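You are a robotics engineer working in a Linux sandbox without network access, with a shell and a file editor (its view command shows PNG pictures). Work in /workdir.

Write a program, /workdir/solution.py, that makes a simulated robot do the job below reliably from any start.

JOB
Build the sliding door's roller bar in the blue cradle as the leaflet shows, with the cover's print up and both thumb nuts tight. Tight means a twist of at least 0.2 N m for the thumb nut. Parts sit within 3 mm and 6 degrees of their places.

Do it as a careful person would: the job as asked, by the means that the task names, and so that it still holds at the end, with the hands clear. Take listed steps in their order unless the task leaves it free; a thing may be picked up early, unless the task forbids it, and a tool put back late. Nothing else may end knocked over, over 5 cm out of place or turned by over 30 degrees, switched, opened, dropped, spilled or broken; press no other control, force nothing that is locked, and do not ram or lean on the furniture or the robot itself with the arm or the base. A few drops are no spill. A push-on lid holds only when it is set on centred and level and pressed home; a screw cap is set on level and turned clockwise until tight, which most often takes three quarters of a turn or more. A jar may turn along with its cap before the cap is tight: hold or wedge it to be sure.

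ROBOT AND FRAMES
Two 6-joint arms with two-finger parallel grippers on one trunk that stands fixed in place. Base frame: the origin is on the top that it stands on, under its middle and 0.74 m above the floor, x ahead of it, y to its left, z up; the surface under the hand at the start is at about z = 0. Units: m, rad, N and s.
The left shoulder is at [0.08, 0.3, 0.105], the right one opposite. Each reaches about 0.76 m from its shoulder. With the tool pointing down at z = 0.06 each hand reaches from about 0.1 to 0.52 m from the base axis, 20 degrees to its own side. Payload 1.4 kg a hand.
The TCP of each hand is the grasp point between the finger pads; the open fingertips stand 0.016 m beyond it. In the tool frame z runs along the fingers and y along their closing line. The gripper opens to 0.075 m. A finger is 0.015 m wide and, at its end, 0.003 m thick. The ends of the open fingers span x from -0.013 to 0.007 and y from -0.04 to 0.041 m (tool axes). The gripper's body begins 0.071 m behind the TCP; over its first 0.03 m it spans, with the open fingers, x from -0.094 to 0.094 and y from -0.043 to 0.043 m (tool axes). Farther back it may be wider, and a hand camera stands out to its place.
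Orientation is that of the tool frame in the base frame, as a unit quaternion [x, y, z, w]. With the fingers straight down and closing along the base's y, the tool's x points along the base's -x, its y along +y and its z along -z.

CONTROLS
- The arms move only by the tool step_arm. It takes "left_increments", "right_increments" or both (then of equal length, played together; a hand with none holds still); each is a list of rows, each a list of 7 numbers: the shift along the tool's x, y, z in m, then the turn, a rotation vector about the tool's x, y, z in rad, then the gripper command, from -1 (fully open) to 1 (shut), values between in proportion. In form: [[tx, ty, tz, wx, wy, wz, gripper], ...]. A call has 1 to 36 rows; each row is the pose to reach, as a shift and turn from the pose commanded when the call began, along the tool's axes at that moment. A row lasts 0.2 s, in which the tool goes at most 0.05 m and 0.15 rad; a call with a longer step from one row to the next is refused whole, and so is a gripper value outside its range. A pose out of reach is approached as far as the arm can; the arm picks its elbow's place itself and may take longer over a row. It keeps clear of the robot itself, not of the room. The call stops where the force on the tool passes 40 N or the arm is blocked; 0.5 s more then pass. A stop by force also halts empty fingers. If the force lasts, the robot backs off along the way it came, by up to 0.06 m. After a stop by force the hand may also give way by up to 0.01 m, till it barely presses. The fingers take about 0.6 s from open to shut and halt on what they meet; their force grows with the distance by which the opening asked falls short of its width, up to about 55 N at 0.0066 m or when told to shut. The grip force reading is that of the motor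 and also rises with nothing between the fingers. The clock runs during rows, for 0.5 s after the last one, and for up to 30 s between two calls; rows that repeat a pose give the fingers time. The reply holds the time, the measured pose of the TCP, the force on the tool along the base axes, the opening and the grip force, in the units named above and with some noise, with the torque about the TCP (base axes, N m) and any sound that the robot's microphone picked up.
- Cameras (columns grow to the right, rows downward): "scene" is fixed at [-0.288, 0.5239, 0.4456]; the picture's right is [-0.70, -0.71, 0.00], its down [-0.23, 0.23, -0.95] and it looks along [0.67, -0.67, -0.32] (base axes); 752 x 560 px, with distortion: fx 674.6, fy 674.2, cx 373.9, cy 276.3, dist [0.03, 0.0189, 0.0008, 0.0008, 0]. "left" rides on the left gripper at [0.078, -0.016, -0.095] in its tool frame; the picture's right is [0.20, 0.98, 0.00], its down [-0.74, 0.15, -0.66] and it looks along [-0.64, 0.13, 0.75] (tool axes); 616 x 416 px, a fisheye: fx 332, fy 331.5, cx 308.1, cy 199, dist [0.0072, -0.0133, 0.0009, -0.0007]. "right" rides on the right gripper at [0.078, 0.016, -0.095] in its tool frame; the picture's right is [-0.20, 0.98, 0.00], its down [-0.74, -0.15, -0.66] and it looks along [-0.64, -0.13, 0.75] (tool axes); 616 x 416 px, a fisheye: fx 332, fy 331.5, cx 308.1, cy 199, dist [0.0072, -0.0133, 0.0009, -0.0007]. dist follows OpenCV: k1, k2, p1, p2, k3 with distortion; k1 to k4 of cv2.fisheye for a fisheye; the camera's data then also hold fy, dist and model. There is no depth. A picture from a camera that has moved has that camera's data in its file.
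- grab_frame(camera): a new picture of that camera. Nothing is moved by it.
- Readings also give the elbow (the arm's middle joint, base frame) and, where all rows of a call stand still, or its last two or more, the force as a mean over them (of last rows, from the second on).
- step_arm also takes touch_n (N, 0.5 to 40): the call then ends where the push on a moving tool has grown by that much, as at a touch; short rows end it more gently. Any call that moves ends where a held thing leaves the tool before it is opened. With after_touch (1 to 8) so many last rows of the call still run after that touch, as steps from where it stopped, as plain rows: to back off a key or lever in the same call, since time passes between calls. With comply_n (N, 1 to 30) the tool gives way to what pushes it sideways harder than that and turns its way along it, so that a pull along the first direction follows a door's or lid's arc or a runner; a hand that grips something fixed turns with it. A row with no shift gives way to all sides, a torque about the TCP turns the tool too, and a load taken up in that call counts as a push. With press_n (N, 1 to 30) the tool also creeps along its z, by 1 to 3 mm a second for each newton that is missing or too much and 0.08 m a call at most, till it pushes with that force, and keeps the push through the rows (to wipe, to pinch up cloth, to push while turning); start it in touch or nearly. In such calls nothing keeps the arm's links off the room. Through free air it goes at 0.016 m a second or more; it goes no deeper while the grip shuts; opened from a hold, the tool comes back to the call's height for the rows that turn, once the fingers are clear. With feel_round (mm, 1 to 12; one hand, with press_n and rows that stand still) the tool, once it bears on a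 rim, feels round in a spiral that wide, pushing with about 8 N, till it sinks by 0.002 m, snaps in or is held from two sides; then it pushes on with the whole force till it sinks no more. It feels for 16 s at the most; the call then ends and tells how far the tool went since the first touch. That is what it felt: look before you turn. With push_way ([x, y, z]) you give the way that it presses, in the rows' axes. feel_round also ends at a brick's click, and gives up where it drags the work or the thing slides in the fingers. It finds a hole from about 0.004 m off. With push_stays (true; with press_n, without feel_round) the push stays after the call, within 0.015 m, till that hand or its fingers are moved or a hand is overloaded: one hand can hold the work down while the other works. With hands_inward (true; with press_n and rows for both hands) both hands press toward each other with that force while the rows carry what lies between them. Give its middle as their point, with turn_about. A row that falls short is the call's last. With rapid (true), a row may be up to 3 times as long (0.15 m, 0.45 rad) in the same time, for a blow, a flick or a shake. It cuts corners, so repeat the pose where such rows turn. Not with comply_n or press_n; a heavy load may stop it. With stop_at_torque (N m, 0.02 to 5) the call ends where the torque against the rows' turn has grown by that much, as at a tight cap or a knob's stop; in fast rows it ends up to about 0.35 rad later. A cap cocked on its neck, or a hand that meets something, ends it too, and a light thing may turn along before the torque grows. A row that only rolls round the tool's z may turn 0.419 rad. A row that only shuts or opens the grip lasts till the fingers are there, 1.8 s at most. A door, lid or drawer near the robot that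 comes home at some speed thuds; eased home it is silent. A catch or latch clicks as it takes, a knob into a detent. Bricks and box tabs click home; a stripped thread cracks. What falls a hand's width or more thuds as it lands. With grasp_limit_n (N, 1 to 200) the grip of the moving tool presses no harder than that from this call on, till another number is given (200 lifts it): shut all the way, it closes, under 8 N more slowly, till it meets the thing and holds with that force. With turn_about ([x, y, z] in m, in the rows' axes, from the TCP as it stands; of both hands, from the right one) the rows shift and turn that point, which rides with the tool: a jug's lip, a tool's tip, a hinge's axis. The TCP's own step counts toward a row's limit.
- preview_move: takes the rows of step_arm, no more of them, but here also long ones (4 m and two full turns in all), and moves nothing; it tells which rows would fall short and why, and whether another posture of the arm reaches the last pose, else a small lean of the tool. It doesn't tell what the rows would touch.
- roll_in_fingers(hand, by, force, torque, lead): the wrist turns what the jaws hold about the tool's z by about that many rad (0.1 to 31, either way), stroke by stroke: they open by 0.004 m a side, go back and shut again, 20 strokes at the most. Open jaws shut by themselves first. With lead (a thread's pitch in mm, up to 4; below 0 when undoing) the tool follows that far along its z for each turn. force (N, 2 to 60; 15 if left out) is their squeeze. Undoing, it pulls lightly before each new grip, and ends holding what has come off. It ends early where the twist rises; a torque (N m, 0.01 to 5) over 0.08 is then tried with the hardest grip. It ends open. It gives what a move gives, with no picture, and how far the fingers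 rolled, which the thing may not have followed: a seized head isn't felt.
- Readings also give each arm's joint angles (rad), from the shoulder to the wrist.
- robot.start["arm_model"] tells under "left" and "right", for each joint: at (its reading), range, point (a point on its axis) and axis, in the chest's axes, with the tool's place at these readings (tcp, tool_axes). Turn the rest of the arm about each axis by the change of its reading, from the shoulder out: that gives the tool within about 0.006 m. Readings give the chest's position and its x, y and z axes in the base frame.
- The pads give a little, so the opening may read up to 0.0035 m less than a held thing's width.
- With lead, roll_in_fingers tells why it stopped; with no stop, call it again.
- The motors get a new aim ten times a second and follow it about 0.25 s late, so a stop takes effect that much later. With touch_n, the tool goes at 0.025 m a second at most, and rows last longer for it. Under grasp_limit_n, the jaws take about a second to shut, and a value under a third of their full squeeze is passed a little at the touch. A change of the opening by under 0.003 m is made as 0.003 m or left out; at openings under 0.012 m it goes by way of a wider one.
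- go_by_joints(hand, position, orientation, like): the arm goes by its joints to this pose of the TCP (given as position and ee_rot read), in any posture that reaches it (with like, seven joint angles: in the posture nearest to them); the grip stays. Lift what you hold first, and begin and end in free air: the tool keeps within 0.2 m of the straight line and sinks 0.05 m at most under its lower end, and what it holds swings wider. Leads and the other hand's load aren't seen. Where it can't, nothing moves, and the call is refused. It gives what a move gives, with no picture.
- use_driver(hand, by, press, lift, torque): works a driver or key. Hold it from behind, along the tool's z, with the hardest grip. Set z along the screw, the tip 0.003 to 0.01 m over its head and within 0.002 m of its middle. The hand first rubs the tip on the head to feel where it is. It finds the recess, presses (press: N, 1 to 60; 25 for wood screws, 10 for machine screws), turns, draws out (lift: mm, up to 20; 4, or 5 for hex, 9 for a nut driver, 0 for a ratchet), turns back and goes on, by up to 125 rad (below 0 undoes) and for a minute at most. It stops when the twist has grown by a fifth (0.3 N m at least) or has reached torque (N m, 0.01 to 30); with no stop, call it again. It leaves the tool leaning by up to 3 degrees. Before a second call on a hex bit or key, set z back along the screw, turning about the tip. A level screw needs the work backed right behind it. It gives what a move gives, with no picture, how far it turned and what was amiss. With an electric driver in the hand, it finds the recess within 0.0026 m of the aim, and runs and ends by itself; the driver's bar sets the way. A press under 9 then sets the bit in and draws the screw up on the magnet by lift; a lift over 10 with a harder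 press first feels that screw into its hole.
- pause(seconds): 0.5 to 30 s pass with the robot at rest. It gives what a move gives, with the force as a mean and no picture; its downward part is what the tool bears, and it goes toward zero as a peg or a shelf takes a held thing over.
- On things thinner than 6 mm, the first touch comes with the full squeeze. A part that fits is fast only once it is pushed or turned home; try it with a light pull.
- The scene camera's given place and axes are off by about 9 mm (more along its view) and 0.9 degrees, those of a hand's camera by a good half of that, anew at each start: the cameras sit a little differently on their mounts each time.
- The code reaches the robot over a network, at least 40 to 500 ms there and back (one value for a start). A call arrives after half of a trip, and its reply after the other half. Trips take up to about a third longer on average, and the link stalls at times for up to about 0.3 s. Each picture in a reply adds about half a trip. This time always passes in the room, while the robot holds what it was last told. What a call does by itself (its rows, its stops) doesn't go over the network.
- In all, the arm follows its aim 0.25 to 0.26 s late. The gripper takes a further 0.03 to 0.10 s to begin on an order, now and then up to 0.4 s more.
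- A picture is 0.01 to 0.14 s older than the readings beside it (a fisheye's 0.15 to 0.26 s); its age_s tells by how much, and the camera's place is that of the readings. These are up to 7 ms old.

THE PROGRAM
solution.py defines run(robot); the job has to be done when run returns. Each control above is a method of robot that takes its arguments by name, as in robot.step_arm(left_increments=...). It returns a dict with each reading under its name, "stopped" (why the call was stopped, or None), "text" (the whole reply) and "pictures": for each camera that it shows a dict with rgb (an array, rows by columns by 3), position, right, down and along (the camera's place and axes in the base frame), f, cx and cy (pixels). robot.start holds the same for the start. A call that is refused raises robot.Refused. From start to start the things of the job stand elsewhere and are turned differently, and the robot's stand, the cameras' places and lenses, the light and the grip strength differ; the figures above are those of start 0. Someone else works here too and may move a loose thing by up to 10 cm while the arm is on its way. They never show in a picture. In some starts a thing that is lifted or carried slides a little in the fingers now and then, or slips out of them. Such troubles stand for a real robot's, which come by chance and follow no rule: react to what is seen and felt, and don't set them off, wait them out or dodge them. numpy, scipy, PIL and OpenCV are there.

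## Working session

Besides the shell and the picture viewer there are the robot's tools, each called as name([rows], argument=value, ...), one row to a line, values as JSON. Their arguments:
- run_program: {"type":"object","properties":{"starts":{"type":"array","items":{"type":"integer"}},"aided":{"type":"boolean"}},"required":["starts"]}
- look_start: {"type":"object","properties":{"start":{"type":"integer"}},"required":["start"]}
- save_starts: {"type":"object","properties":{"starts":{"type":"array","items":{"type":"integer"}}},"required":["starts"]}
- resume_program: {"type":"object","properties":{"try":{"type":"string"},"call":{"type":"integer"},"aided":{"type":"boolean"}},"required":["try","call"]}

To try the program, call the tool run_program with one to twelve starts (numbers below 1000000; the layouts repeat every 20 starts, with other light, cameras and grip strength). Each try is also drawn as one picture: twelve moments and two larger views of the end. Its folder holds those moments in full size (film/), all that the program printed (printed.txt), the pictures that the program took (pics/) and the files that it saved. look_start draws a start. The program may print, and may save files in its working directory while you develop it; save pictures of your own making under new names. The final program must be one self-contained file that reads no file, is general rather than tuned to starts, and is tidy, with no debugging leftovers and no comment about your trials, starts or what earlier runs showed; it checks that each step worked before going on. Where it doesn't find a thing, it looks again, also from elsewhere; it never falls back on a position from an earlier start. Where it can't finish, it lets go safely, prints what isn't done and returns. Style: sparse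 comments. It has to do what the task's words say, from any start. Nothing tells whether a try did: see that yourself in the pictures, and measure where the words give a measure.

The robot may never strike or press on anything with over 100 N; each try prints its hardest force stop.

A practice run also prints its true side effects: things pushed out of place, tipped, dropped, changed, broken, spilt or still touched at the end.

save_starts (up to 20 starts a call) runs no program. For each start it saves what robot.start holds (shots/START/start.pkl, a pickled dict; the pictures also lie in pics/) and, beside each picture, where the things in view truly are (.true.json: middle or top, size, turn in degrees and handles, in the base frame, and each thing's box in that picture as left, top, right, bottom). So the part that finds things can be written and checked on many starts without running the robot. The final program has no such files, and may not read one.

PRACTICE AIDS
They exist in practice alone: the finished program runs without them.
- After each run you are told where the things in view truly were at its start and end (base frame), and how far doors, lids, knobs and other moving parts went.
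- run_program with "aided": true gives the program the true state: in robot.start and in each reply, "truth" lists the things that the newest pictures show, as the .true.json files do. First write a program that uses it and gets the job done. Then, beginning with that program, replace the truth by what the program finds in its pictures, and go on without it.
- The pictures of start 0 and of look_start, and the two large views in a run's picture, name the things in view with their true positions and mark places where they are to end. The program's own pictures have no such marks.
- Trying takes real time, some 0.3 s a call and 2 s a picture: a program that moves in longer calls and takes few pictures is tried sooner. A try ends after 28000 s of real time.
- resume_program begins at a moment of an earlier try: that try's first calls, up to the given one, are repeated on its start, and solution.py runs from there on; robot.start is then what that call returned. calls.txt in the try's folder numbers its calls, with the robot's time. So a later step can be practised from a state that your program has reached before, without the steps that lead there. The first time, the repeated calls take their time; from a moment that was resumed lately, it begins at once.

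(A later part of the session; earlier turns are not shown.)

```bash
cd /workdir && cat src/d_view.py src/e_arm.py src/f_world.py
```

```text
# ---------------------------------------------------------------- pictures

class Blob:
    """A patch of one colour, made of one or more loops of pixels."""

    def __init__(self, colour, loops, bare=1.0):
        self.colour, self.loops, self.bare = colour, loops, bare
        moments = cv2.moments(cv2.convexHull(np.vstack(loops).astype(np.float32)))
        self.area = moments["m00"] + 1e-9
        self.middle = np.array([moments["m10"], moments["m01"]]) / self.area

    def overlap(self, other):
        """Likeness in shape and size, from 0 to 1."""
        masks = np.zeros((2, 80, 80), np.uint8)
        for mask, blob in zip(masks, (self, other)):
            for loop in blob.loops:
                cv2.fillPoly(mask, [((loop - blob.middle) * 36 / self.area ** 0.5 + 40).astype(np.int32)], 1)
        return masks.all(0).sum() / masks.any(0).sum()


class View:
    """A hand camera's picture with the arm's state. Poses given to it are in the camera's frame."""

    def __init__(self, picture, arm):
        self.rgb, self.arm, self.pose = picture["rgb"], arm, arm.hand() @ arm.mount()
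        self.q, self.slack, self.width = arm.q, arm.q - arm.aim, arm.width
        self.focal = np.array([picture["f"], picture["fy"]])
        self.centre = np.array([picture["cx"], picture["cy"]])
        self.bend = np.r_[np.array(picture["dist"])[::-1], 1]
        self.corner = np.array(self.rgb.shape[1::-1]) - 1
        self.mix, self.colours, self.blobs = np.eye(3), None, []

    def project(self, points):
        out = np.hypot(points[..., 0], points[..., 1]) + 1e-12
        angle = np.arctan2(out, points[..., 2])
        scale = angle * np.polyval(self.bend, np.minimum(angle, 1.4) ** 2) / out
        return points[..., :2] * scale[..., None] * self.focal + self.centre

    def slope(self, pose, points):
        """Pixels of the points, and how they follow a nudge of their pose."""
        seen = apply(pose, points)
        pixels = self.project(seen)
        shift = np.stack([(self.project(seen + 1e-6 * axis) - pixels) / 1e-6 for axis in pose[:3, :3].T], -1)
        return pixels, np.concatenate([shift, np.cross(points[:, None], shift)], -1)

    def ground(self, pixels, z):
        """Where pixels' rays meet a level plane in the base frame; far off if they don't."""
        off = (pixels - self.centre) / self.focal
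        angle = out = norm(off) + 1e-12
        for _ in range(4):
            angle = out / np.polyval(self.bend, angle ** 2)
        rays = np.concatenate([off * (np.sin(angle) / out)[..., None], np.cos(angle)[..., None]], -1)
        rays = rays @ self.pose[:3, :3].T
        return self.pose[:3, 3] + rays * ((z - self.pose[2, 3]) / np.minimum(rays[..., 2], -0.01))[..., None]

    def sees(self, pose):
        return inv(self.pose) @ pose

    def range(self, pose):
        return norm(pose[:3, 3] - self.pose[:3, 3])

    def colour_at(self, points):
        pixels = self.project(points)
        column, row = np.moveaxis(np.clip(pixels + 0.5, 0, self.corner).astype(int), -1, 0)
        return self.colours[row, column]

    def silhouette(self, shape, pose):
        mask = np.zeros(self.rgb.shape[:2], np.uint8)
        for k, corners in enumerate(shape.solids):
            seen = apply(pose, np.vstack([corners, shape.points[shape.solid == k]]))
            seen = seen[seen[:, 2] > 0.005]
            if len(seen) > 2:
                loop = seen[cv2.convexHull((seen[:, :2] / seen[:, 2:]).astype(np.float32), returnPoints=False)[:, 0]]
                loop = np.linspace(loop, np.roll(loop, -1, 0), 5, axis=1).reshape(-1, 3)
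                cv2.fillPoly(mask, [(self.project(loop) * 8).astype(np.int32)], 1, shift=3)
        return mask

    def outline(self, shape, pose):
        pixels = [self.project(apply(pose, corners)).astype(np.float32) for corners in shape.solids]
        return Blob(shape.colour, [cv2.convexHull(corners)[:, 0] for corners in pixels])

    def gripper(self):
        eye = inv(self.arm.mount())
        return [(shape, eye @ frame(Y * side * self.width / 2)) for side, shape in FINGERS.items()] + [(PALM, eye)]

    def tones(self):
        log = np.log(cv2.GaussianBlur(self.rgb.astype(np.float32), (0, 0), 0.8) + 8)
        return np.dstack([log[..., 1], log[..., 0] - log[..., 1], log[..., 2] - log[..., 1]])

    def hidden(self):
        return cv2.dilate(sum(self.silhouette(*part) for part in self.gripper()), np.ones((5, 5))) > 0

    def ground_tones(self):
        pixels = grid(np.arange(4, self.corner[0], 8), np.arange(4, self.corner[1], 8))
        column, row = pixels[norm(self.ground(pixels, 0)[:, :2] - [0.3, 0]) < 0.3].T
        return self.tones()[row, column][~self.hidden()[row, column]]

    def classify(self):
        """Sorts the pixels by colour, taking the table's colour as the reference."""
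        tone, hidden = self.tones(), self.hidden()
        light, red, blue = np.moveaxis(tone - self.arm.table.astype(np.float32), -1, 0)
        hue, strength = np.degrees(np.arctan2(-blue, red)), np.hypot(red, blue)
        self.colours = np.select(
            [hidden, (strength > 0.42) & (hue > 65) & (hue < 100), (strength > 0.3) & (hue > 20) & (hue < 63),
             (strength > 0.4) & (abs(hue) < 20), (red < -0.3) & (blue > 0.2), (light < -0.75) & (strength < 0.36),
             (blue - red > 0.11) & (strength < 0.4), strength < 0.13],
            [HIDDEN, BRASS, ORANGE, RED, BLUE, BLACK, GREY, TABLE], OTHER).astype(np.uint8)
        self.colours[:2] = self.colours[-2:] = self.colours[:, :2] = self.colours[:, -2:] = HIDDEN
        # Shadows change brightness only, so brightness counts less in finding edges.
        shade = unit(np.exp([self.arm.table[1], 0, self.arm.table[2]]))
        self.mix = (np.eye(3) - 0.7 * np.outer(shade, shade)).astype(np.float32)
        self.blobs = self.find_blobs()

    def patches(self, colour):
        mask = (self.colours == colour) | (self.colours == BLACK) & (colour == GREY)
        mask = cv2.morphologyEx(mask.astype(np.uint8), cv2.MORPH_OPEN, np.ones((3, 3)))
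        return cv2.findContours(mask, cv2.RETR_EXTERNAL, cv2.CHAIN_APPROX_NONE)[0]

    def find_blobs(self):
        found = []
        for colour in (BRASS, ORANGE, RED, BLACK, GREY):
            for contour in self.patches(colour):
                if not 30 < cv2.contourArea(cv2.convexHull(contour)) < min(20000, 1.5 * cv2.contourArea(contour)):
                    continue
                edge = contour[:, 0]
                outward = unit(edge - edge.mean(0))
                column, row = np.clip(edge + 3 * outward + 0.5, 0, self.corner).astype(int).T
                around = self.colours[row, column]
                if (around == HIDDEN).mean() < 0.03:
                    found.append(Blob(colour, [edge + 0.7 * outward], (around == TABLE).mean()))
        return found

    def find_edges(self, image, pixels, normals, reach):
        """How far along each normal the best edge lies, and its contrast."""
        steps = np.arange(-np.ceil(reach) - 2.5, np.ceil(reach) + 2.6, 0.5)
        profile = 0
        for aside in (-1.5, -0.5, 0.5, 1.5):
            line = pixels[:, None] + normals[:, None] * steps[:, None] + (normals[:, ::-1] * [aside, -aside])[:, None]
            profile += cv2.remap(image, line.astype(np.float32), None, cv2.INTER_LINEAR, None, cv2.BORDER_REPLICATE)
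        rise = 2 * (profile[:, 3:-1] - profile[:, 1:-3]) + profile[:, 4:] - profile[:, :-4]
        rise, steps = norm(rise @ self.mix) / 16, steps[3:-3]
        before, here, after = rise[:, :-2], rise[:, 1:-1], rise[:, 2:]
        merit = ((here >= before) & (here > after)) * np.sqrt(here) * np.exp(-0.5 * (steps / reach) ** 2)
        best = np.arange(len(pixels)), merit.argmax(1)
        fine = 0.25 * (before - after)[best] / np.minimum((before - 2 * here + after)[best], -1e-6)
        return steps[best[1]] + np.clip(fine, -0.5, 0.5), here[best] * (merit[best] > 0)


# ---------------------------------------------------------------- arms

# An arm's errors: its stand, joint zeros, give under friction, sag under weight, play, camera mount.
STAND, ZERO, GIVE, SAG, PLAY, MOUNT = (slice(k, k + 6) for k in range(0, 36, 6))
ERROR_MEAN = np.r_[0, 0, 0, 0, -0.011, 0, np.zeros(6), 0.42, 0, 0, 0.05, 0.2, 0.1, 0, 0, 0, 0.01, 0.012, np.zeros(13)]
ERROR_SPREAD = np.r_[[0.004] * 3, [0.007] * 3, 0.025, 0.012, 0.012, [0.045] * 3, 0.15, 0.08, 0.08, 0.1, 0.15, 0.3,
                     0, 0.001, 0.001, 0.004, 0.004, 0, [0.0012] * 3, [0.0025] * 3, 0.0035, 0.0035, 0.007, [0.006] * 3]
LAGS = np.array([[-7, -24, -19, -12, -8, -9], [7, 16, 14, 12, 10, 9]]) * 0.001
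OPEN = 0.075


class Arm:
    """Readings, commanded posture and estimated errors of one arm."""

    def __init__(self, start, side):
        self.side, self.inward = side, -1 if side == "left" else 1
        self.chain = Chain(start["arm_model"][side], np.array(start["chest position"]))
        self.errors, self.at, self.table = ERROR_MEAN.copy(), None, None
        self.grip, self.held, self.park = -1.0, None, None
        self.lags, self.ways = LAGS.copy(), np.ones(6, int)
        self.read(start)
        self.aim = self.noted = self.q
        picture = start["pictures"][side]
        axes = Rotation.from_matrix(np.array([picture[key] for key in ("right", "down", "along")]).T).as_matrix()
        self.camera = inv(self.chain.tool(self.q)) @ frame(picture["position"], axes)

    def read(self, reply):
        q = np.array(reply[self.side + "_joint angles"])[ACTIVE]
        tool, slope = self.chain.tool(q), self.chain.jacobian(q)[:3]
        miss = (reply[self.side + "_position"] - tool[:3, 3]) @ tool[:3, :3]
        self.q = q + slope.T @ np.linalg.solve(slope @ slope.T + 0.01 * np.eye(3), miss)
        self.width = reply[self.side + "_grip_width"]
        self.force = np.array(reply[self.side + "_wrist_force"])

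    def mount(self):
        return self.camera @ nudge(self.errors[MOUNT])

    def stand(self):
        return frame(self.chain.foot) @ nudge(self.errors[STAND]) @ frame(-self.chain.foot)

    def bending(self, q, slack=0.0):
        e = self.errors
        return e[ZERO] + e[GIVE] * slack + e[SAG] * self.chain.weight(q) + e[PLAY]

    def hand_at(self, q, slack=0.0):
        """Where the tool truly is at these joint readings."""
        return self.stand() @ self.chain.tool(q + self.bending(q, slack))

    def hand(self):
        return self.hand_at(self.q, self.q - self.aim)

    def posture(self, hand, slack=0.0):
        """Joint readings at which the tool truly has this pose."""
        q = self.chain.solve(inv(self.stand()) @ hand)
        return q - self.bending(q - self.errors[ZERO], slack)

    def slope(self, q, slack):
        """How the true tool pose follows the errors."""
        joints = self.chain.jacobian(q + self.bending(q, slack))
        stand = adjoint(inv(self.hand_at(q, slack)) @ frame(self.chain.foot))
        return np.hstack([stand, joints, joints * slack, joints * self.chain.weight(q), joints, np.zeros((6, 6))])


# ---------------------------------------------------------------- what is known

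UPRIGHT = np.array([0, 0, 0.1 * MM, 0.002, 0.002, 0])
KINDS_OF = {colour: [kind for kind in SMALL if SHAPES[kind].colour == colour]
            for colour in (BRASS, ORANGE, RED, BLACK, GREY)}


class Thing:
    """Its pose is in the base frame or, while an arm holds it, in that arm's tool frame."""

    def __init__(self, kind, pose, shape=None, holder=None):
        self.kind, self.pose, self.shape, self.holder = kind, pose, shape or SHAPES[kind], holder
        self.at, self.fitted, self.sightings, self.nearest = None, False, 0, np.inf
        self.setbacks, self.given_up = collections.Counter(), False

    def placed(self):
        return self.holder.hand() @ self.pose if self.holder else self.pose

    def turn_at(self, goal):
        """The turn, of those that leave its shape the same, that takes the goal nearest to its pose."""
        yaw, step = yaw_of(inv(goal) @ self.placed()), 2 * np.pi / (self.shape.turns or 1e6)
        return flat(0, 0, 0, step * round(yaw / step))

    def miss(self, goal):
        return offset(inv(goal @ self.turn_at(goal)) @ self.placed())


class Estimate:
    """One Kalman filter over both arms' errors and the poses of all things."""

    def __init__(self, arms):
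        self.arms, self.things = arms, []
        self.cov = np.diag(np.tile(ERROR_SPREAD, 2) ** 2)
        for k, arm in enumerate(arms):
            arm.at = np.arange(36) + 36 * k

    def all(self, *kinds):
        return [thing for thing in self.things if thing.kind in kinds]

    def add(self, thing, spread):
        thing.at = len(self.cov) + np.arange(6)
        self.things.append(thing)
        self.cov = np.pad(self.cov, (0, 6))
        self.loosen(thing, spread)
        return thing

    def forget(self, thing):
        self.cov = np.delete(np.delete(self.cov, thing.at, 0), thing.at, 1)
        self.things.remove(thing)
        for k, other in enumerate(self.things):
            other.at = 72 + 6 * k + np.arange(6)

    def loosen(self, thing, spread):
        """The spread is along and about the thing's axes, or the tool's if it is held."""
        axes = np.kron(np.eye(2), thing.pose[:3, :3].T if thing.holder else np.eye(3)) * spread
        self.cov[np.ix_(thing.at, thing.at)] += axes @ axes.T

    def shift(self, change):
        for arm in self.arms:
            arm.errors = arm.errors + change[arm.at]
        for thing in self.things:
            thing.pose = thing.pose @ nudge(change[thing.at])

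    def update(self, measure, rounds):
        """Iterated update; measure(round) yields (slope, information, gradient) for each piece of evidence."""
        total = np.zeros(len(self.cov))
        for setting in rounds:
            information, gradient = np.zeros_like(self.cov), np.zeros_like(total)
            for slope, weight, pull in measure(setting):
                used = np.nonzero(slope.any(0))[0]
                information[np.ix_(used, used)] += slope[:, used].T @ weight @ slope[:, used]
                gradient += slope.T @ pull
            system = np.eye(len(total)) + self.cov @ information
            step = -np.linalg.solve(system, self.cov @ gradient + total)
            self.shift(step)
            total += step
        self.cov = np.linalg.solve(system, self.cov)
        self.cov = (self.cov + self.cov.T) / 2

    def travelled(self, arm, q):
        """The joints' play is less and less the same as the arm moves on."""
        keep, at = 0.98 * np.exp(-norm(q - arm.noted) / 0.5), arm.at[PLAY]
        arm.errors[PLAY] *= keep
        arm.noted = q
        self.cov[at] *= keep
        self.cov[:, at] *= keep
        self.cov[at, at] += (1 - keep ** 2) * ERROR_SPREAD[PLAY] ** 2

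    def hand_over(self, thing, arm, taken):
        """Moves a thing's pose from the base frame into the tool frame, or back."""
        self.travelled(arm, arm.q)
        within = inv(arm.hand()) @ thing.pose if taken else thing.pose
        link = np.eye(len(self.cov))
        link[np.ix_(thing.at, arm.at)] = adjoint(inv(within)) @ arm.slope(arm.q, arm.q - arm.aim) * (-1 if taken else 1)
        self.cov = link @ self.cov @ link.T
        thing.pose, thing.holder, arm.held = (within, arm, thing) if taken else (arm.hand() @ within, None, None)

    def squeeze(self, thing, grip):
        """The fingers centre what they hold and square it to themselves."""
        centre, across = apply(grip, PAD), grip[:3, 1]
        if not thing.shape.turns:
            across = unit(thing.pose[1, :3] * [1, 1, 0])
        self.loosen(thing, [0.3 * MM, 5 * MM, 0.2 * MM, 0.05, 0.01, 0.1])

        def measure(_):
            axes, slope = thing.pose[:3, :3], np.zeros((3, len(self.cov)))
            slope[0, thing.at] = np.r_[axes[1], -axes[1] @ skew(centre)]
            slope[1:, thing.at[3:]] = -axes[::2] @ skew(across)
            weight = np.diag(np.array([0.15 * MM, 0.01, 0.01]) ** -2)
            yield slope, weight, weight @ np.r_[apply(thing.pose, centre)[1], axes[::2] @ across]

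        self.update(measure, range(2))

    def tie(self, thing, base, seat, spread):
        """Takes in that a thing sits at this place on its base."""
        slope = np.zeros((6, len(self.cov)))
        slope[:, thing.at], slope[:, base.at] = np.eye(6), -adjoint(inv(seat))
        weight = np.diag(np.r_[np.ones(5), thing.shape.turns > 0] / np.square(spread))
        self.update(lambda _: [(slope, weight, weight @ offset(inv(base.pose @ seat) @ thing.pose))], range(3))

    def sights(self, view, things):
        """Each thing's pose in the camera's frame, and how that follows the state."""
        arm, mount = view.arm, view.arm.mount()
        view.pose = arm.hand_at(view.q, view.slack) @ mount
        moving = adjoint(inv(mount)) @ arm.slope(view.q, view.slack)
        for thing in things:
            pose = inv(mount if thing.holder else view.pose) @ thing.pose
            slope, back = np.zeros((6, len(self.cov))), -adjoint(inv(pose))
            if not thing.holder:
                slope[:, arm.at] = back @ moving
            slope[:, arm.at[MOUNT]] = back
            if thing.at is not None:
                slope[:, thing.at] = np.eye(6)
            yield pose, slope

    def spots(self, view, things):
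        """The things' middles in the picture, and how those follow the state."""
        pixels, slopes = np.zeros((len(things), 2)), np.zeros((len(things), 2, len(self.cov)))
        for k, (pose, slope) in enumerate(self.sights(view, things)):
            pixel, local = view.slope(pose, things[k].shape.middle[None])
            pixels[k], slopes[k] = pixel[0], local[0] @ slope
        return pixels, slopes

    def pair(self, view, blobs):
        """The largest set of (thing, blob) pairs that agree with one camera pose."""
        things = [t for t in self.all(*SMALL) if not t.holder]
        pixels, slopes = self.spots(view, things)
        areas = [view.outline(t.shape, view.sees(t.pose)).area for t in things]
        options = np.array([(i, j) for i, t in enumerate(things) for j, b in enumerate(blobs)
                            if b.colour == t.shape.colour and 0.68 < b.area / areas[i] < 1.4
                            and norm(b.middle - pixels[i]) < 120]).reshape(-1, 2)
        if not len(options):
            return []
        slopes = slopes[options[:, 0]].reshape(2 * len(options), -1)
        noise = np.repeat([1.0 + 0.06 * blobs[j].area ** 0.5 for j in options[:, 1]], 2)
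        start = np.array([blobs[j].middle - pixels[i] for i, j in options]), slopes @ self.cov @ slopes.T
        rows = np.arange(len(noise)).reshape(-1, 2)
        best = 0, []
        for first in range(len(options)):
            miss, spread = start[0], start[1] + np.diag(noise ** 2)
            free, chosen, score = np.ones(len(options), bool), [], 0
            while free.any():
                own = inv(spread[rows[:, :, None], rows[:, None]] + 1e-6 * np.eye(2))
                cost = np.where(free, np.einsum("ni,nij,nj->n", miss, own, miss), np.inf)
                k = cost.argmin() if chosen else first
                if cost[k] > 13:
                    break
                gain = spread[:, rows[k]] @ own[k]
                miss, spread = miss - (gain @ miss[k]).reshape(-1, 2), spread - gain @ spread[rows[k]]
                free &= (options != options[k]).all(1)
                chosen.append(k)
                score += 16 - cost[k]
            best = max(best, (score, chosen))
        return [(things[i], blobs[j]) for i, j in options[best[1]]]

    def centre_on(self, view, pairs):
        def measure(_):
            for (_, blob), pixel, slope in zip(pairs, *self.spots(view, [thing for thing, _ in pairs])):
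                weight = (1.0 + 0.06 * blob.area ** 0.5) ** -2
                yield slope, weight * np.eye(2), weight * (pixel - blob.middle)

        self.update(measure, range(2))
        list(self.sights(view, []))

    def blockers(self, view):
        things = [t for t in self.things if t.holder in (None, view.arm)]
        return view.gripper() + [(t.shape, pose) for t, (pose, _) in zip(things, self.sights(view, things))]

    @staticmethod
    def in_sight(view, shape, pose, points, blockers):
        """Which of a shape's points are in the picture and not behind something else."""
        seen = apply(pose, points)
        pixels = view.project(seen)
        clear = (pixels > 4).all(1) & (pixels < view.corner - 4).all(1)
        for other, place in blockers:
            middle = apply(place, other.middle)
            near = clear & (norm(np.cross(unit(seen), middle)) < other.radius + 2 * MM)
            if near.any() and not (other is shape and np.allclose(place, pose, atol=1e-4)):
                back = inv(place)
                targets = apply(back, seen[near])
                within = other.entry(back[:3, 3], targets, 0.7 * MM)
                clear[near] = (within > 1 - 1.5 * MM / norm(seen[near]))
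        return clear

    def visible_edges(self, view, shape, pose, blockers):
        index, outline = shape.edges(inv(pose)[:3, 3])
        clear = self.in_sight(view, shape, pose, shape.points[index], blockers)
        clear &= norm(np.cross(unit(apply(pose, shape.points[index])), shape.along[index] @ pose[:3, :3].T)) > 0.3
        return index[clear], outline[clear]

    @staticmethod
    def match(view, image, shape, pose, index, reach):
        """For edge points: the miss in pixels, its slope, the contrast, and the sign of an outward miss."""
        pixels, slope = view.slope(pose, shape.points[index])
        normals = unit((slope[..., :3] @ shape.along[index][..., None])[..., 0])[:, ::-1] * [1, -1]
        miss, contrast = view.find_edges(image, pixels, normals, reach)
        slope = (normals[..., None] * slope).sum(1)
        return -miss, slope, contrast, normals, np.sign((slope[:, :3] * (shape.one + shape.two)[index]).sum(1))

    def trace(self, view, things, reaches):
        """Fits the things' edges to the picture. Gives for each the share of its outline that was found."""
        image, edges, found = view.rgb.astype(np.float32), {}, {}

        def measure(reach):
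            if reach in (reaches[0], reaches[-2]):
                blockers = self.blockers(view)
                for thing, (pose, _) in zip(things, self.sights(view, things)):
                    edges[thing] = self.visible_edges(view, thing.shape, pose, blockers)
            for thing, (pose, chain) in zip(things, self.sights(view, things)):
                index, outline = edges[thing]
                if reach > 2 or thing.kind == "finger":
                    index, outline = index[outline], outline[outline]
                if outline.sum() < 8:
                    continue
                miss, slope, contrast, normals, outward = self.match(view, image, thing.shape, pose, index, reach)
                hits = (abs(miss) < 1) & (contrast > 2)
                found[thing] = hits[outline].mean()
                if thing.kind in ("plate", "cover") and norm(pose[:3, 3]) < 0.22:
                    across = hits[abs(thing.shape.along[index, 0]) < 0.7]
                    found[thing] = found[thing] ** 0.5 * min((across.sum() + 4) / (len(across) + 5) + 0.25, 1)
                weight = np.clip((contrast - 1.5) / 5, 0, 1) / (1 + (miss / (0.3 * reach)) ** 2) ** 2 / 0.5 ** 2
                if reach <= 2 and found[thing] < 0.4:
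                    continue
                # All edges of a thing share a small shift and a swelling.
                slope = np.c_[slope, normals, outward * outline]
                full = slope.T @ (np.c_[slope, miss] * weight[:, None])
                full[6:, 6:9] += np.diag(np.array([0.2, 0.2, 0.3]) ** -2)
                full = full[:6] - full[:6, 6:9] @ np.linalg.solve(full[6:, 6:9], full[6:])
                yield chain, full[:, :6], full[:, 9]

        self.update(measure, reaches)
        list(self.sights(view, []))
        return found

    def refind(self, view, thing, poses, spread):
        """Fits a thing afresh from each of these poses and keeps the best. Gives the share of its outline."""
        trial, before = copy.copy(self), thing.pose

        def best_of(starts, reaches):
            fits = []
            for thing.pose in starts:
                trial.cov = np.zeros_like(self.cov)
                trial.loosen(thing, spread)
                fits.append((trial.trace(view, [thing], reaches).get(thing, 0), thing.pose))
            return max(fits, key=lambda fit: fit[0] - 4 * norm((fit[1] - before)[:3, 3]))

        share, thing.pose = best_of(poses, [14, 9, 5, 3, 2, 1.5])
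        if thing.kind in LONG:
            share, thing.pose = best_of([thing.pose @ flat(x, 0, 0) for x in np.arange(-12, 13, 1.5) * MM], [2, 2, 1.5])
        if share < 0.5:
            thing.pose = before
            return share
        self.loosen(thing, spread)
        return self.trace(view, [thing], [3, 2, 1.5]).get(thing, 0)

    def fit_mount(self, views):
        """Finds the camera's place on the hand from the fingers, which stay dark in all pictures."""
        view = copy.copy(views[0])
        lightest = np.max([v.rgb.mean(2) for v in views], 0)
        dark = np.percentile(lightest[view.hidden()], 15)
        view.rgb = np.dstack([3 * np.clip(lightest, dark + 20, dark + 80)] * 3)
        fingers = [Thing("finger", frame(Y * side * view.width / 2), shape, view.arm) for side, shape in FINGERS.items()]
        return self.trace(view, fingers, [30, 30, 24, 18, 12, 8, 5, 3, 2, 1.5])
```

```bash
cd /workdir && cat src/g_scene.py src/h_room.py
```

```text
CELL = 5 * MM
CELLS = grid(np.arange(-0.3, 1.0, CELL), np.arange(-0.9, 0.9, CELL), [0.0]).reshape(260, 360, 3)
LOOSE = np.array([0.05, 0.05, 0.1 * MM, 0.002, 0.002, 0.3])
TRACE = [8, 5, 3, 2, 1.5]


def cell_of(points):
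    index = np.clip((points[..., :2] - CELLS[0, 0, :2]) / CELL + 0.5, 0, np.array(CELLS.shape[:2]) - 1).astype(int)
    return index[..., 0], index[..., 1]


def spread_out(cells, by):
    size = 2 * round(by / CELL) + 1
    return cv2.dilate(cells.astype(np.float32), cv2.getStructuringElement(cv2.MORPH_ELLIPSE, (size, size)))


class Scene(Estimate):
    """Finds things in pictures, and keeps a map of what the ground looked like."""

    def __init__(self, arms):
        super().__init__(arms)
        self.views, self.lens = [], {}
        self.votes = np.zeros(CELLS.shape[:2] + (HIDDEN,), np.float32)
        self.trodden = np.any([norm(CELLS - at) < 0.16 for at in (0, *[arm.chain.foot for arm in arms])], 0)

    def identify(self, view, blob):
        best = 0.0, None, None
        for kind in KINDS_OF[blob.colour]:
            shape = SHAPES[kind]
            for yaw in np.arange(0, 360 / shape.turns, 12) * DEG if shape.turns else [0]:
                pose = flat(*view.ground(blob.middle, shape.middle[2]) - spin(Z, yaw) @ shape.middle, yaw)
                fit = blob.overlap(view.outline(shape, view.sees(pose)))
                if fit > best[0]:
                    best = fit, kind, pose
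        return best

    def register(self, view):
        self.travelled(view.arm, view.q)
        pairs = self.pair(view, view.blobs)
        self.centre_on(view, pairs)
        for thing, _ in pairs:
            thing.sightings += 1
        return pairs

    def discover(self, view, pairs):
        """Adds the things that are new, or that this picture shows to be other than was thought."""
        known = {blob: thing for thing, blob in pairs}
        for blob in view.blobs:
            fit, kind, pose = self.identify(view, blob) if blob.bare > 0.4 else (0, None, None)
            if fit < 0.74 or view.range(pose) > 0.65:
                continue
            if blob in known and fit < 0.07 + blob.overlap(view.outline(known[blob].shape, view.sees(known[blob].pose))):
                continue
            alike = [t for t in self.all(*KINDS_OF[blob.colour]) if t.holder in (None, view.arm)]
            rivals = [t for t, pixel in zip(alike, self.spots(view, alike)[0])
                      if norm(pixel - blob.middle) < 0.9 * blob.area ** 0.5]
            covered = [(t.shape, view.sees(t.pose)) for t in self.all(*LONG) if not t.holder]
            if self.in_sight(view, SHAPES[kind], view.sees(pose), SHAPES[kind].face, covered).mean() < 0.7:
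                continue
            if not any(t.fitted or t.holder or t.nearest < 0.7 * view.range(pose) for t in rivals):
                for rival in rivals:
                    self.forget(rival)
                thing = self.add(Thing(kind, pose), LOOSE * [1, 1, 1, 1, 1, SHAPES[kind].turns > 0])
                thing.nearest = view.range(pose)
                self.centre_on(view, [(thing, blob)])

    def doubt(self, view, thing):
        """How many pixels a thing may lie off its expected place in the picture."""
        (pose, chain), = self.sights(view, [thing])
        local = view.slope(pose, thing.shape.face[:8])[1].reshape(-1, 6) @ chain
        return np.sqrt(((local @ self.cov) * local).sum(1).mean())

    def refine(self, view):
        near = [t for t in self.things if t.holder is view.arm or not t.holder
                and view.range(t.pose) < 0.33 + 2 * t.shape.radius and self.doubt(view, t) < 12
                and (view.colour_at(apply(view.sees(t.pose), t.shape.face)) != HIDDEN).any()]
        found = self.trace(view, near, TRACE)
        for thing in [t for t, share in found.items() if share > 0.75 and not t.holder]:
            thing.nearest = min(thing.nearest, view.range(thing.pose))
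        return found

    def lose(self, thing):
        """Forgets a thing that isn't where it was, and marks the ground around as worth another look."""
        self.votes[norm(CELLS - thing.pose[:3, 3] * [1, 1, 0]) < 0.11 + thing.shape.radius] *= 0.1
        self.views = self.views if thing.kind in SMALL else []
        self.forget(thing)

    def drop_vanished(self, view):
        blockers = self.blockers(view)
        for thing in [t for t in self.things if not (t.holder or t.fitted) and view.range(t.pose) < 0.5]:
            pose = view.sees(thing.pose)
            colours = view.colour_at(apply(pose, thing.shape.face))
            colours = colours[self.in_sight(view, thing.shape, pose, thing.shape.face, blockers) & (colours != HIDDEN)]
            small = min(thing.shape.size[:2]) * view.focal[0] / view.range(thing.pose) < 3 * self.doubt(view, thing)
            if len(colours) > 0.4 * len(thing.shape.face) and (colours == TABLE).mean() > 0.6 and not small:
                self.lose(thing)

    def absorb(self, view):
        self.discover(view, self.register(view))
        found = self.refine(view)
        self.drop_vanished(view)
        self.vote(view)
        return found

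    def settle_in(self, views):
        """Takes in the first pictures, beginning with those that overlap most."""
        for arm in self.arms:
            own = [view for view in views if view.arm is arm]
            self.fit_mount(own)
            tones = np.vstack([view.ground_tones() for view in own])
            arm.table = np.median(tones, 0)
            for spread in (2, 1, 1):
                arm.table = np.median(tones[(abs(tones - arm.table) < np.array([0.4, 0.05, 0.07]) * spread).all(1)], 0)
            for view in own:
                view.classify()
            self.lens[arm] = own[0]
        waiting = list(views)
        while waiting:
            view = max(waiting, key=lambda v: (len(self.pair(v, v.blobs)), sum(b.bare > 0.5 for b in v.blobs)))
            waiting.remove(view)
            self.discover(view, self.register(view))
        for view in views:
            self.absorb(view)

    def vote(self, view):
        """Notes each cell's colour on the map, leaving out the things that are known."""
        known = np.zeros_like(view.colours)
        for shape, pose in self.blockers(view):
            known |= view.silhouette(shape, pose)
        view = copy.copy(view)
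        colours, view.colours = view.colours, np.where(cv2.dilate(known, np.ones((7, 7))), HIDDEN, view.colours)
        seen = apply(inv(view.pose), CELLS)
        shown = np.where(norm(seen) < 0.7, view.colour_at(seen), HIDDEN)
        where = np.nonzero(shown != HIDDEN)
        self.votes[where] *= 0.85
        self.votes[(*where, shown[where])] += 1
        view.colours = colours
        self.views = self.views[-23:] + [view]

    def footprint(self, things, margin):
        cells = np.zeros(CELLS.shape[:2])
        for thing in things:
            cells[cell_of(apply(thing.pose, thing.shape.top))] = 1
        return spread_out(cells, margin) > 0

    def terrain(self):
        """Heights of what isn't known: wide patches of no table are taken as tall, narrow ones as low clutter."""
        table, total = self.votes[..., TABLE], self.votes.sum(2)
        self.trodden |= self.footprint([t for t in self.all(*LONG) if not t.holder], 0.025)
        depth = cv2.distanceTransform((~self.trodden & (table <= 0.4 * total)).astype(np.uint8), cv2.DIST_L2, 3) * CELL
        return 4 * np.maximum(depth - 0.02, 0), np.float32(0.016) * (total > 2 * table + 0.5)

    def strips(self, shape):
        """Places on the map where a strip of this size and colour may lie, the likeliest first."""
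        share = self.votes[..., shape.colour] / (self.votes.sum(2) + 0.2)
        cells = grid(*[np.arange(-40, 41) * CELL] * 2, [0.0]).reshape(81, 81, 3)
        yaws, scores, (length, width) = np.arange(0, 180, 5) * DEG, [], shape.size[:2]
        for yaw in yaws:
            x, y, _ = np.moveaxis(cells @ spin(Z, yaw), 2, 0)
            zones = [(abs(x) < length / 2) & (abs(y - off) < width / 3) for off in (0, width + 0.005, -width - 0.005)]
            inside, one, two = (cv2.filter2D(share, -1, zone / zone.sum()) for zone in zones)
            scores.append(inside - np.maximum(one, two))
        score, turn = np.max(scores, 0), np.argmax(scores, 0)
        peaks = np.argwhere((score == spread_out(score, 0.06)) & (score > 0.3))
        return [flat(*CELLS[i, j], yaws[turn[i, j]]) for i, j in sorted(peaks, key=lambda p: -score[tuple(p)])[:5]]

    def fit_strip(self, shape, pose, views, spread):
        """The pose near this one at which the thing's colour fills its outline and ends there."""
        half, top = shape.size[:2] / 2, shape.solids[0][:, 2].max()
        rim = np.vstack([grid(np.linspace(-1, 1, 18), (-1, 1)), grid((-1, 1), np.linspace(-0.8, 0.8, 6))])
        outward = np.where(np.arange(len(rim))[:, None] < 36, [0, 1], [1, 0]) * rim
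        inner, outer = (np.vstack([np.c_[rim * half + outward * gap * MM, np.full(len(rim), top - 2 * MM)] for gap in gaps])
                        for gaps in ((-2, -5, -12), (3, 6, 14)))
        random, mean, cov = np.random.default_rng(0), np.zeros(6), np.diag(spread ** 2)
        for _ in range(12):
            steps = random.multivariate_normal(mean, cov, 150)
            poses = pose @ frame(steps[:, :3], Rotation.from_rotvec(steps[:, 3:]).as_matrix())
            score = 100 * np.minimum(apply(poses, shape.solids[0])[..., 2].min(1) + 2 * MM, 0)
            for view in views:
                within, without = (view.colour_at(apply(view.sees(poses), points)) for points in (inner, outer))
                score += ((within == shape.colour).mean(1) - (within == TABLE).mean(1)
                          - (without == shape.colour).mean(1)) / len(views)
            best = steps[np.argsort(-score)[:20]]
            cov = 0.6 * (best - mean).T @ (best - mean) / 20 + 0.3 * cov
            mean = best.mean(0)
        return pose @ nudge(mean), score.max()

    def detail(self, shape, pose, views):
        """How well the pins or holes show where this pose has them."""
        hits = []
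        for view in views:
            seen = view.sees(pose)
            index = self.visible_edges(view, shape, seen, view.gripper())[0]
            index = index[(shape.solid[index] < 0) | (shape.points[index, 2] > 10 * MM)]
            if len(index):
                miss, _, contrast = self.match(view, view.rgb.astype(np.float32), shape, seen, index, 1.5)[:3]
                hits += list(np.clip(contrast / 8, 0, 1) * (abs(miss) < 1.2))
        return np.sum(hits) / (len(hits) + 30)

    def outlines(self, shape, spread):
        for pose in self.strips(shape):
            if any(t.shape.colour == shape.colour and norm((t.pose - pose)[:2, 3]) < 0.04 for t in self.all(*LONG)):
                continue
            pose = shifted(pose, Z * spread[2])
            shown = [(v.colour_at(apply(v.sees(pose), shape.face)) == shape.colour).mean() / v.range(pose)
                     for v in self.views]
            views = [self.views[k] for k in np.argsort(shown)[::-1][:6] if shown[k] > 0.3 * max(shown)]
            if len(views) > 1:
                pose, score = self.fit_strip(shape, pose, views, np.array(spread))
                if score > 0.3:
                    yield [pose, pose @ flat(0, 0, 0, np.pi)], views

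    def adopt(self, kind, pose, spread, views):
        """Adds a long thing if its edges show in the pictures."""
        thing, shares = self.add(Thing(kind, pose), spread), [0]
        for view in views[:4]:
            self.register(view)
            shares.append(self.refine(view).get(thing, 0))
        if max(shares) < 0.5:
            self.forget(thing)
        else:
            thing.fitted = kind == "cradle"
            self.votes[self.footprint([thing], 0.03), thing.shape.colour] = 0

    def find_long(self):
        if not self.all("cradle"):
            label = grid(np.arange(-45, 46, 5), (-35, -32, -29), [8]) * MM
            for poses, views in self.outlines(SHAPES["cradle"], [0.012, 0.006, 0, 0, 0, 0.03]):
                blue = [np.mean([v.colour_at(apply(v.sees(pose), label)) == BLUE for v in views])
                        - 0.2 * np.sign(pose[:3, 1] @ pose[:3, 3]) for pose in poses]
                self.adopt("cradle", poses[np.argmin(blue)], [0.005, 0.005, 0.1 * MM, 0.001, 0.0005, 0.02], views)
                break
        if len(self.all("plate", "cover")) < 2:
            for poses, views in self.outlines(SHAPES["cover"], [0.02, 0.008, 0.01, 0.25, 0.04, 0.04]):
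                holes = [self.detail(SHAPES["cover"], pose, views) for pose in poses]
                pose = poses[np.argmax(holes)]
                kind = "plate" if self.detail(SHAPES["plate"], pose, views) > 0.64 * max(holes) else "cover"
                if max(holes) > 1.6 * min(holes) + 0.04 and not self.all(kind):
                    self.adopt(kind, pose, [0.005, 0.004, 0.004, 0.08, 0.02, 0.02], views)


# ---------------------------------------------------------------- keeping clear

FINE = 2 * MM
FLOOR = tuple(round(n * CELL / FINE) for n in CELLS.shape[:2])


def lattice(x, y, z, step):
    return grid(*[np.linspace(a, b, round((b - a) / step) + 1) for a, b in (x, y, z)]) * MM


FINGER = FINGERS[1].points[(FINGERS[1].points[:, 2] > -0.025) | (np.arange(len(FINGERS[1].points)) % 3 == 0)]
BODY = np.vstack([lattice((-75, -5), (-45, 45), (-90, -71), 15), lattice((-70, -6), (-32, 32), (-270, -110), 32)])
BULK = np.vstack([BODY, lattice((-94, -94), (-40, 40), (-200, -80), 20), lattice((0, 104), (-31, 31), (-107, -107), 15),
                  lattice((88, 88), (-31, 31), (-123, -91), 15)])


def finger_points(opening):
    half = FINGER + Y * np.asarray(opening)[..., None, None] / 2
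    return np.concatenate([half, half * [1, -1, 1]], -2)


def fine_cell(points):
    index = np.clip((points[..., :2] - CELLS[0, 0, :2] + CELL / 2) / FINE, 0, np.array(FLOOR) - 1).astype(int)
    return index[..., 0], index[..., 1]


def widened(heights, by):
    size = 2 * round(by / FINE) + 1
    return cv2.dilate(heights, cv2.getStructuringElement(cv2.MORPH_ELLIPSE, (size, size)))


class Room:
    """Height maps of what one arm has to keep clear of, with three margins."""

    def __init__(self, scene, arm, without=(), parked=False):
        self.arm = arm
        other, = set(scene.arms) - {arm}
        q = other.park if parked else other.q
        links = other.chain.joints(q)[1]
        taken = np.zeros(CELLS.shape[:2])
        taken[cell_of(np.vstack([apply(other.hand_at(q), BULK), *np.linspace(links[1:-1], links[2:], 12)]))] = 0.6
        hard, clutter = scene.terrain()
        hard = np.maximum(hard, spread_out(taken, 0.035))
        for foot in arm.chain.foot, other.chain.foot:
            for heights, half in (hard, (0.032, 0.102)), (clutter, (0.042, 0.107)):
                heights[(abs(CELLS - foot)[..., :2] < half).all(2)] = 0.085
        for place, radius, height in (0, 0.06, 0.6), (other.chain.foot, 0.06, 0.2):
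            hard[norm(CELLS - place) < radius] = height
        hard, clutter = (cv2.resize(heights, FLOOR[::-1]) for heights in (hard, clutter))
        for thing in scene.things:
            if thing not in without and not thing.holder:
                points = apply(thing.pose, thing.shape.top)
                np.maximum.at(hard, fine_cell(points), points[:, 2].astype(np.float32))
        self.tight = widened(hard, 2 * MM)
        self.easy = widened(np.maximum(hard, clutter), 4 * MM)
        self.wide = widened(self.easy, 8 * MM)

    @staticmethod
    def gap(heights, poses, points):
        placed = apply(poses, points)
        return (placed[..., 2] - heights[fine_cell(placed)]).min(-1)

    def opening(self, hand, width):
        """How far the fingers may open about a thing, keeping as far from it as from its neighbours."""
        slacks = np.arange(5, 23) * MM
        blocked = self.gap(self.tight, hand, finger_points(width + slacks)) < 0
        return width + max(slacks[~np.maximum.accumulate(blocked)].max(initial=0) * 0.6, 5 * MM)

    def elbow_room(self, q):
        """How much nearer the hand may come to its own upper arm."""
        _, links, tools = self.arm.chain.joints(q)
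        points = np.vstack([BODY[::2], apply(self.arm.camera, -0.016 * Z)])
        points, upper = apply(tools, points) - links[:, 1:2], links[:, 2:3] - links[:, 1:2]
        share = np.clip((points * upper).sum(-1) / (upper * upper).sum(-1), 0, 1)
        return (norm(points - share[..., None] * upper) - np.r_[[0.068] * len(BODY[::2]), 0.06]).min(-1)

    def headroom(self, q, opening=None):
        """Least height of the hand and its load over the surroundings, for each posture."""
        arm = self.arm
        points = [BULK, finger_points(arm.width if opening is None else opening)[::2]]
        if arm.held:
            outline = np.vstack([arm.held.shape.points, arm.held.shape.face * [1, 1, 0]])
            drooping = outline - 0.08 * norm(outline)[:, None] * Z
            points.append(apply(arm.held.pose, drooping))
        return np.minimum(self.gap(self.wide, arm.hand_at(q), np.vstack(points)), 0.015 + 3 * self.elbow_room(q))

    def rate(self, poses, grips, widths, lift):
        """For each grip: the least cost of holding a thing so at one of these poses, and that tool pose."""
        arm, hands = self.arm, poses[:, None] @ grips
        outward = 0.01 * unit((poses[0, :3, 3] - arm.chain.foot) * [1, 1, 0])
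        q = arm.posture(np.array([shifted(hands, by) for by in (0, Z * (lift + 0.014), outward)]))
        margin = arm.chain.margin(q).min(0)
        costs, at = np.full(margin.shape, np.inf), np.nonzero(margin > 0.04)
        if len(at[0]):
            fingers, body = finger_points(widths[at[1]]), self.gap(self.easy, hands[at], BULK) - 3 * MM
            tight, easy = (np.minimum(self.gap(heights, hands[at], fingers), body) for heights in (self.tight, self.easy))
            above = self.gap(self.wide, shifted(hands[at], Z * lift), BULK)
            own = np.minimum(self.elbow_room(q[0][at]), self.elbow_room(q[1][at]))
            costs[at] = (np.where(np.min([tight, above, own], 0) > 0, 0, np.inf) + 3 * np.clip(-easy / (4 * MM), 0, 1)
                         + 4 * np.clip(1 - own / 0.02, 0, 1) + 0.1 / margin[at] + 0.2 * q[0][at][:, 5] ** 2
                         + 0.15 * norm(q[0][at] - arm.q) ** 0.5)
        return costs.min(0), hands[costs.argmin(0), range(len(grips))]

    def lifted(self, q, by):
        chain = self.arm.chain
        tool = chain.tool(q)
        up = chain.solve(shifted(tool, Z * by))
        if np.isnan(up).any():
            up = q - np.eye(6)[1] * by / norm(tool[:3, 3] - chain.foot)
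        return np.clip(up, *(chain.limits + [0.04, -0.04]).T)

    def detours(self, start, goal):
        """Ways from one posture to another: ever higher, then drawn in, then at random."""
        chain, random = self.arm.chain, np.random.default_rng(0)
        heights = chain.tool(np.array([start, goal]))[:, 2, 3]
        tucked = chain.solve(frame(chain.foot + (0.22, 0, 0.14), DOWN))
        plain = [(pull, height, 0) for pull in (0, 0.5, 1) for height in np.arange(0, 0.15, 0.015)]
        for pull, height, stray in plain + list(np.c_[random.uniform(0, (0.7, 0.12), (400, 2)), np.linspace(0.3, 1, 400)]):
            ends = [self.lifted(q, max(heights.min() + height - z, 0)) for q, z in zip((start, goal), heights)]
            inner = np.array([q + pull * (tucked - q) * [0, 1, 1, 1, 1, 0] for q in ends])
            inner += stray * random.normal(0, (0.35, 0.15, 0.2, 0.2, 0, 0.8), (2, 6))
            yield np.array([start, ends[0], *np.clip(inner, *(chain.limits + [0.04, -0.04]).T), ends[1], goal])

    def route(self, goal, opening=None):
        """Postures that lead to the goal; None if there is no way."""
        start, chain = self.arm.q, self.arm.chain
        first, last = self.headroom(np.array([start, goal]), opening) - 2 * MM
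        for corners in self.detours(start, goal) if last > -0.04 else ():
            way = along(chain, corners, 0.008)
            gone = progress(chain, way)
            margin = np.minimum(first + 0.5 * np.maximum(gone - 0.02, 0), last + 0.5 * np.maximum(gone[-1] - gone - 0.02, 0))
            if all((self.headroom(way[::step], opening) >= np.minimum(margin[::step], 0.012)).all() for step in (8, 1)):
                return corners


def progress(chain, postures):
    """Way covered at each posture, in metres, with turns counted in."""
    tools = chain.tool(postures)
    steps = np.maximum(norm(np.diff(tools[:, :3, 3], axis=0)), 0.25 * norm(np.diff(postures, axis=0)))
    return np.r_[0, np.cumsum(steps + 1e-9)]


def along(chain, corners, step, ease=0.0):
    """Postures spaced along the way through the corners, closer at its ends if eased."""
    dense = np.vstack([np.linspace(corners[:-1], corners[1:], 8, axis=1).reshape(-1, 6)])
    way = progress(chain, dense)
    share = np.linspace(0, 1, int(way[-1] / step * (1 + ease / 2)) + 2 + int(3 * ease))
    share += ease * (share ** 2 * (3 - 2 * share) - share)
    return np.array([np.interp(share * way[-1], way, joint) for joint in dense.T]).T


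# ---------------------------------------------------------------- grips

PITCHES = np.array([-44, -37, -29, -20, -10, 0, 10, 18, 25, 31, 36, 41, 45, 49]) * DEG
# Where a kind is held: x, y, turn of the closing line, width, height of the fingertips, cost.
HOLDS = {
    "bush": [(0, 0, 0, 14, 4, 0)],
    "wheel": [(0, 0, 0, 36, 1.8, 0)],
    "spacer": [(0, 0, 0, 14, 4, 0)],
    "nut": [(0, 0, 0, 26, 4.5, 0)],
    "buffer": [(0, 0, 0, 38, 4, 0), (0, 0, 90, 22, 4, 0)],
    "guide": [(0, 0, 90, 32, 4, 0), (0, -9, 0, 44, 3, 2)],
    "plate": [(0, 0, 0, 4, 6, 0), (0, 0, 90, 16, 6, 4)],
    "cover": [(x, 0, 0, 46, z, abs(x) / 12 + (z > 0)) for x in (0, -20, 20, -40, 40, -60, 60) for z in (-3, 0.9)],
}


class Grips:
    """All tool poses in which a kind may be held, in the thing's frame."""

    def __init__(self, kind):
        shape, rows = SHAPES[kind], []
        for x, y, turn, width, tips, cost in HOLDS[kind]:
            for yaw, pitch in grid((turn * DEG, (turn + 180) * DEG)[:1 + (shape.turns == 1)], PITCHES):
                axes = spin(Z, yaw) @ spin(Y, -pitch) @ DOWN
                place = np.array([x, y, 0]) * MM - axes @ PAD
                place[2] = tips * MM - (FINGER @ axes[2]).min()
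                body = apply(frame(place, axes), BULK)
                above = (abs(body - shape.middle)[:, :2] < shape.size[:2] / 2).all(1)
                if (body[above, 2] > shape.size[2] - 5 * MM).all():
                    rows.append((frame(place, axes), width * MM, pitch, cost))
        self.poses, self.widths, self.pitches, self.costs = map(np.array, zip(*rows))


def rake_pose(pitch, roll):
    """The tool with its shut fingertips just behind and below an edge at the origin, to pull along -x."""
    axes, depth = spin(Y, -pitch) @ DOWN @ spin(Z, roll), 4.5 * MM
    tip = np.array([0.6, -2.9 * np.sign(axes[2, 1]), 16]) * MM
    return frame((3 * MM + depth * np.tan(pitch + 8 * DEG), 0, -depth) - axes @ tip, axes)


GRIPS = {kind: Grips(kind) for kind in HOLDS}
RAKES = np.array([rake_pose(*angles) for angles in grid((40, 46, 52, 58, 63), (-90, 90)) * DEG])
```

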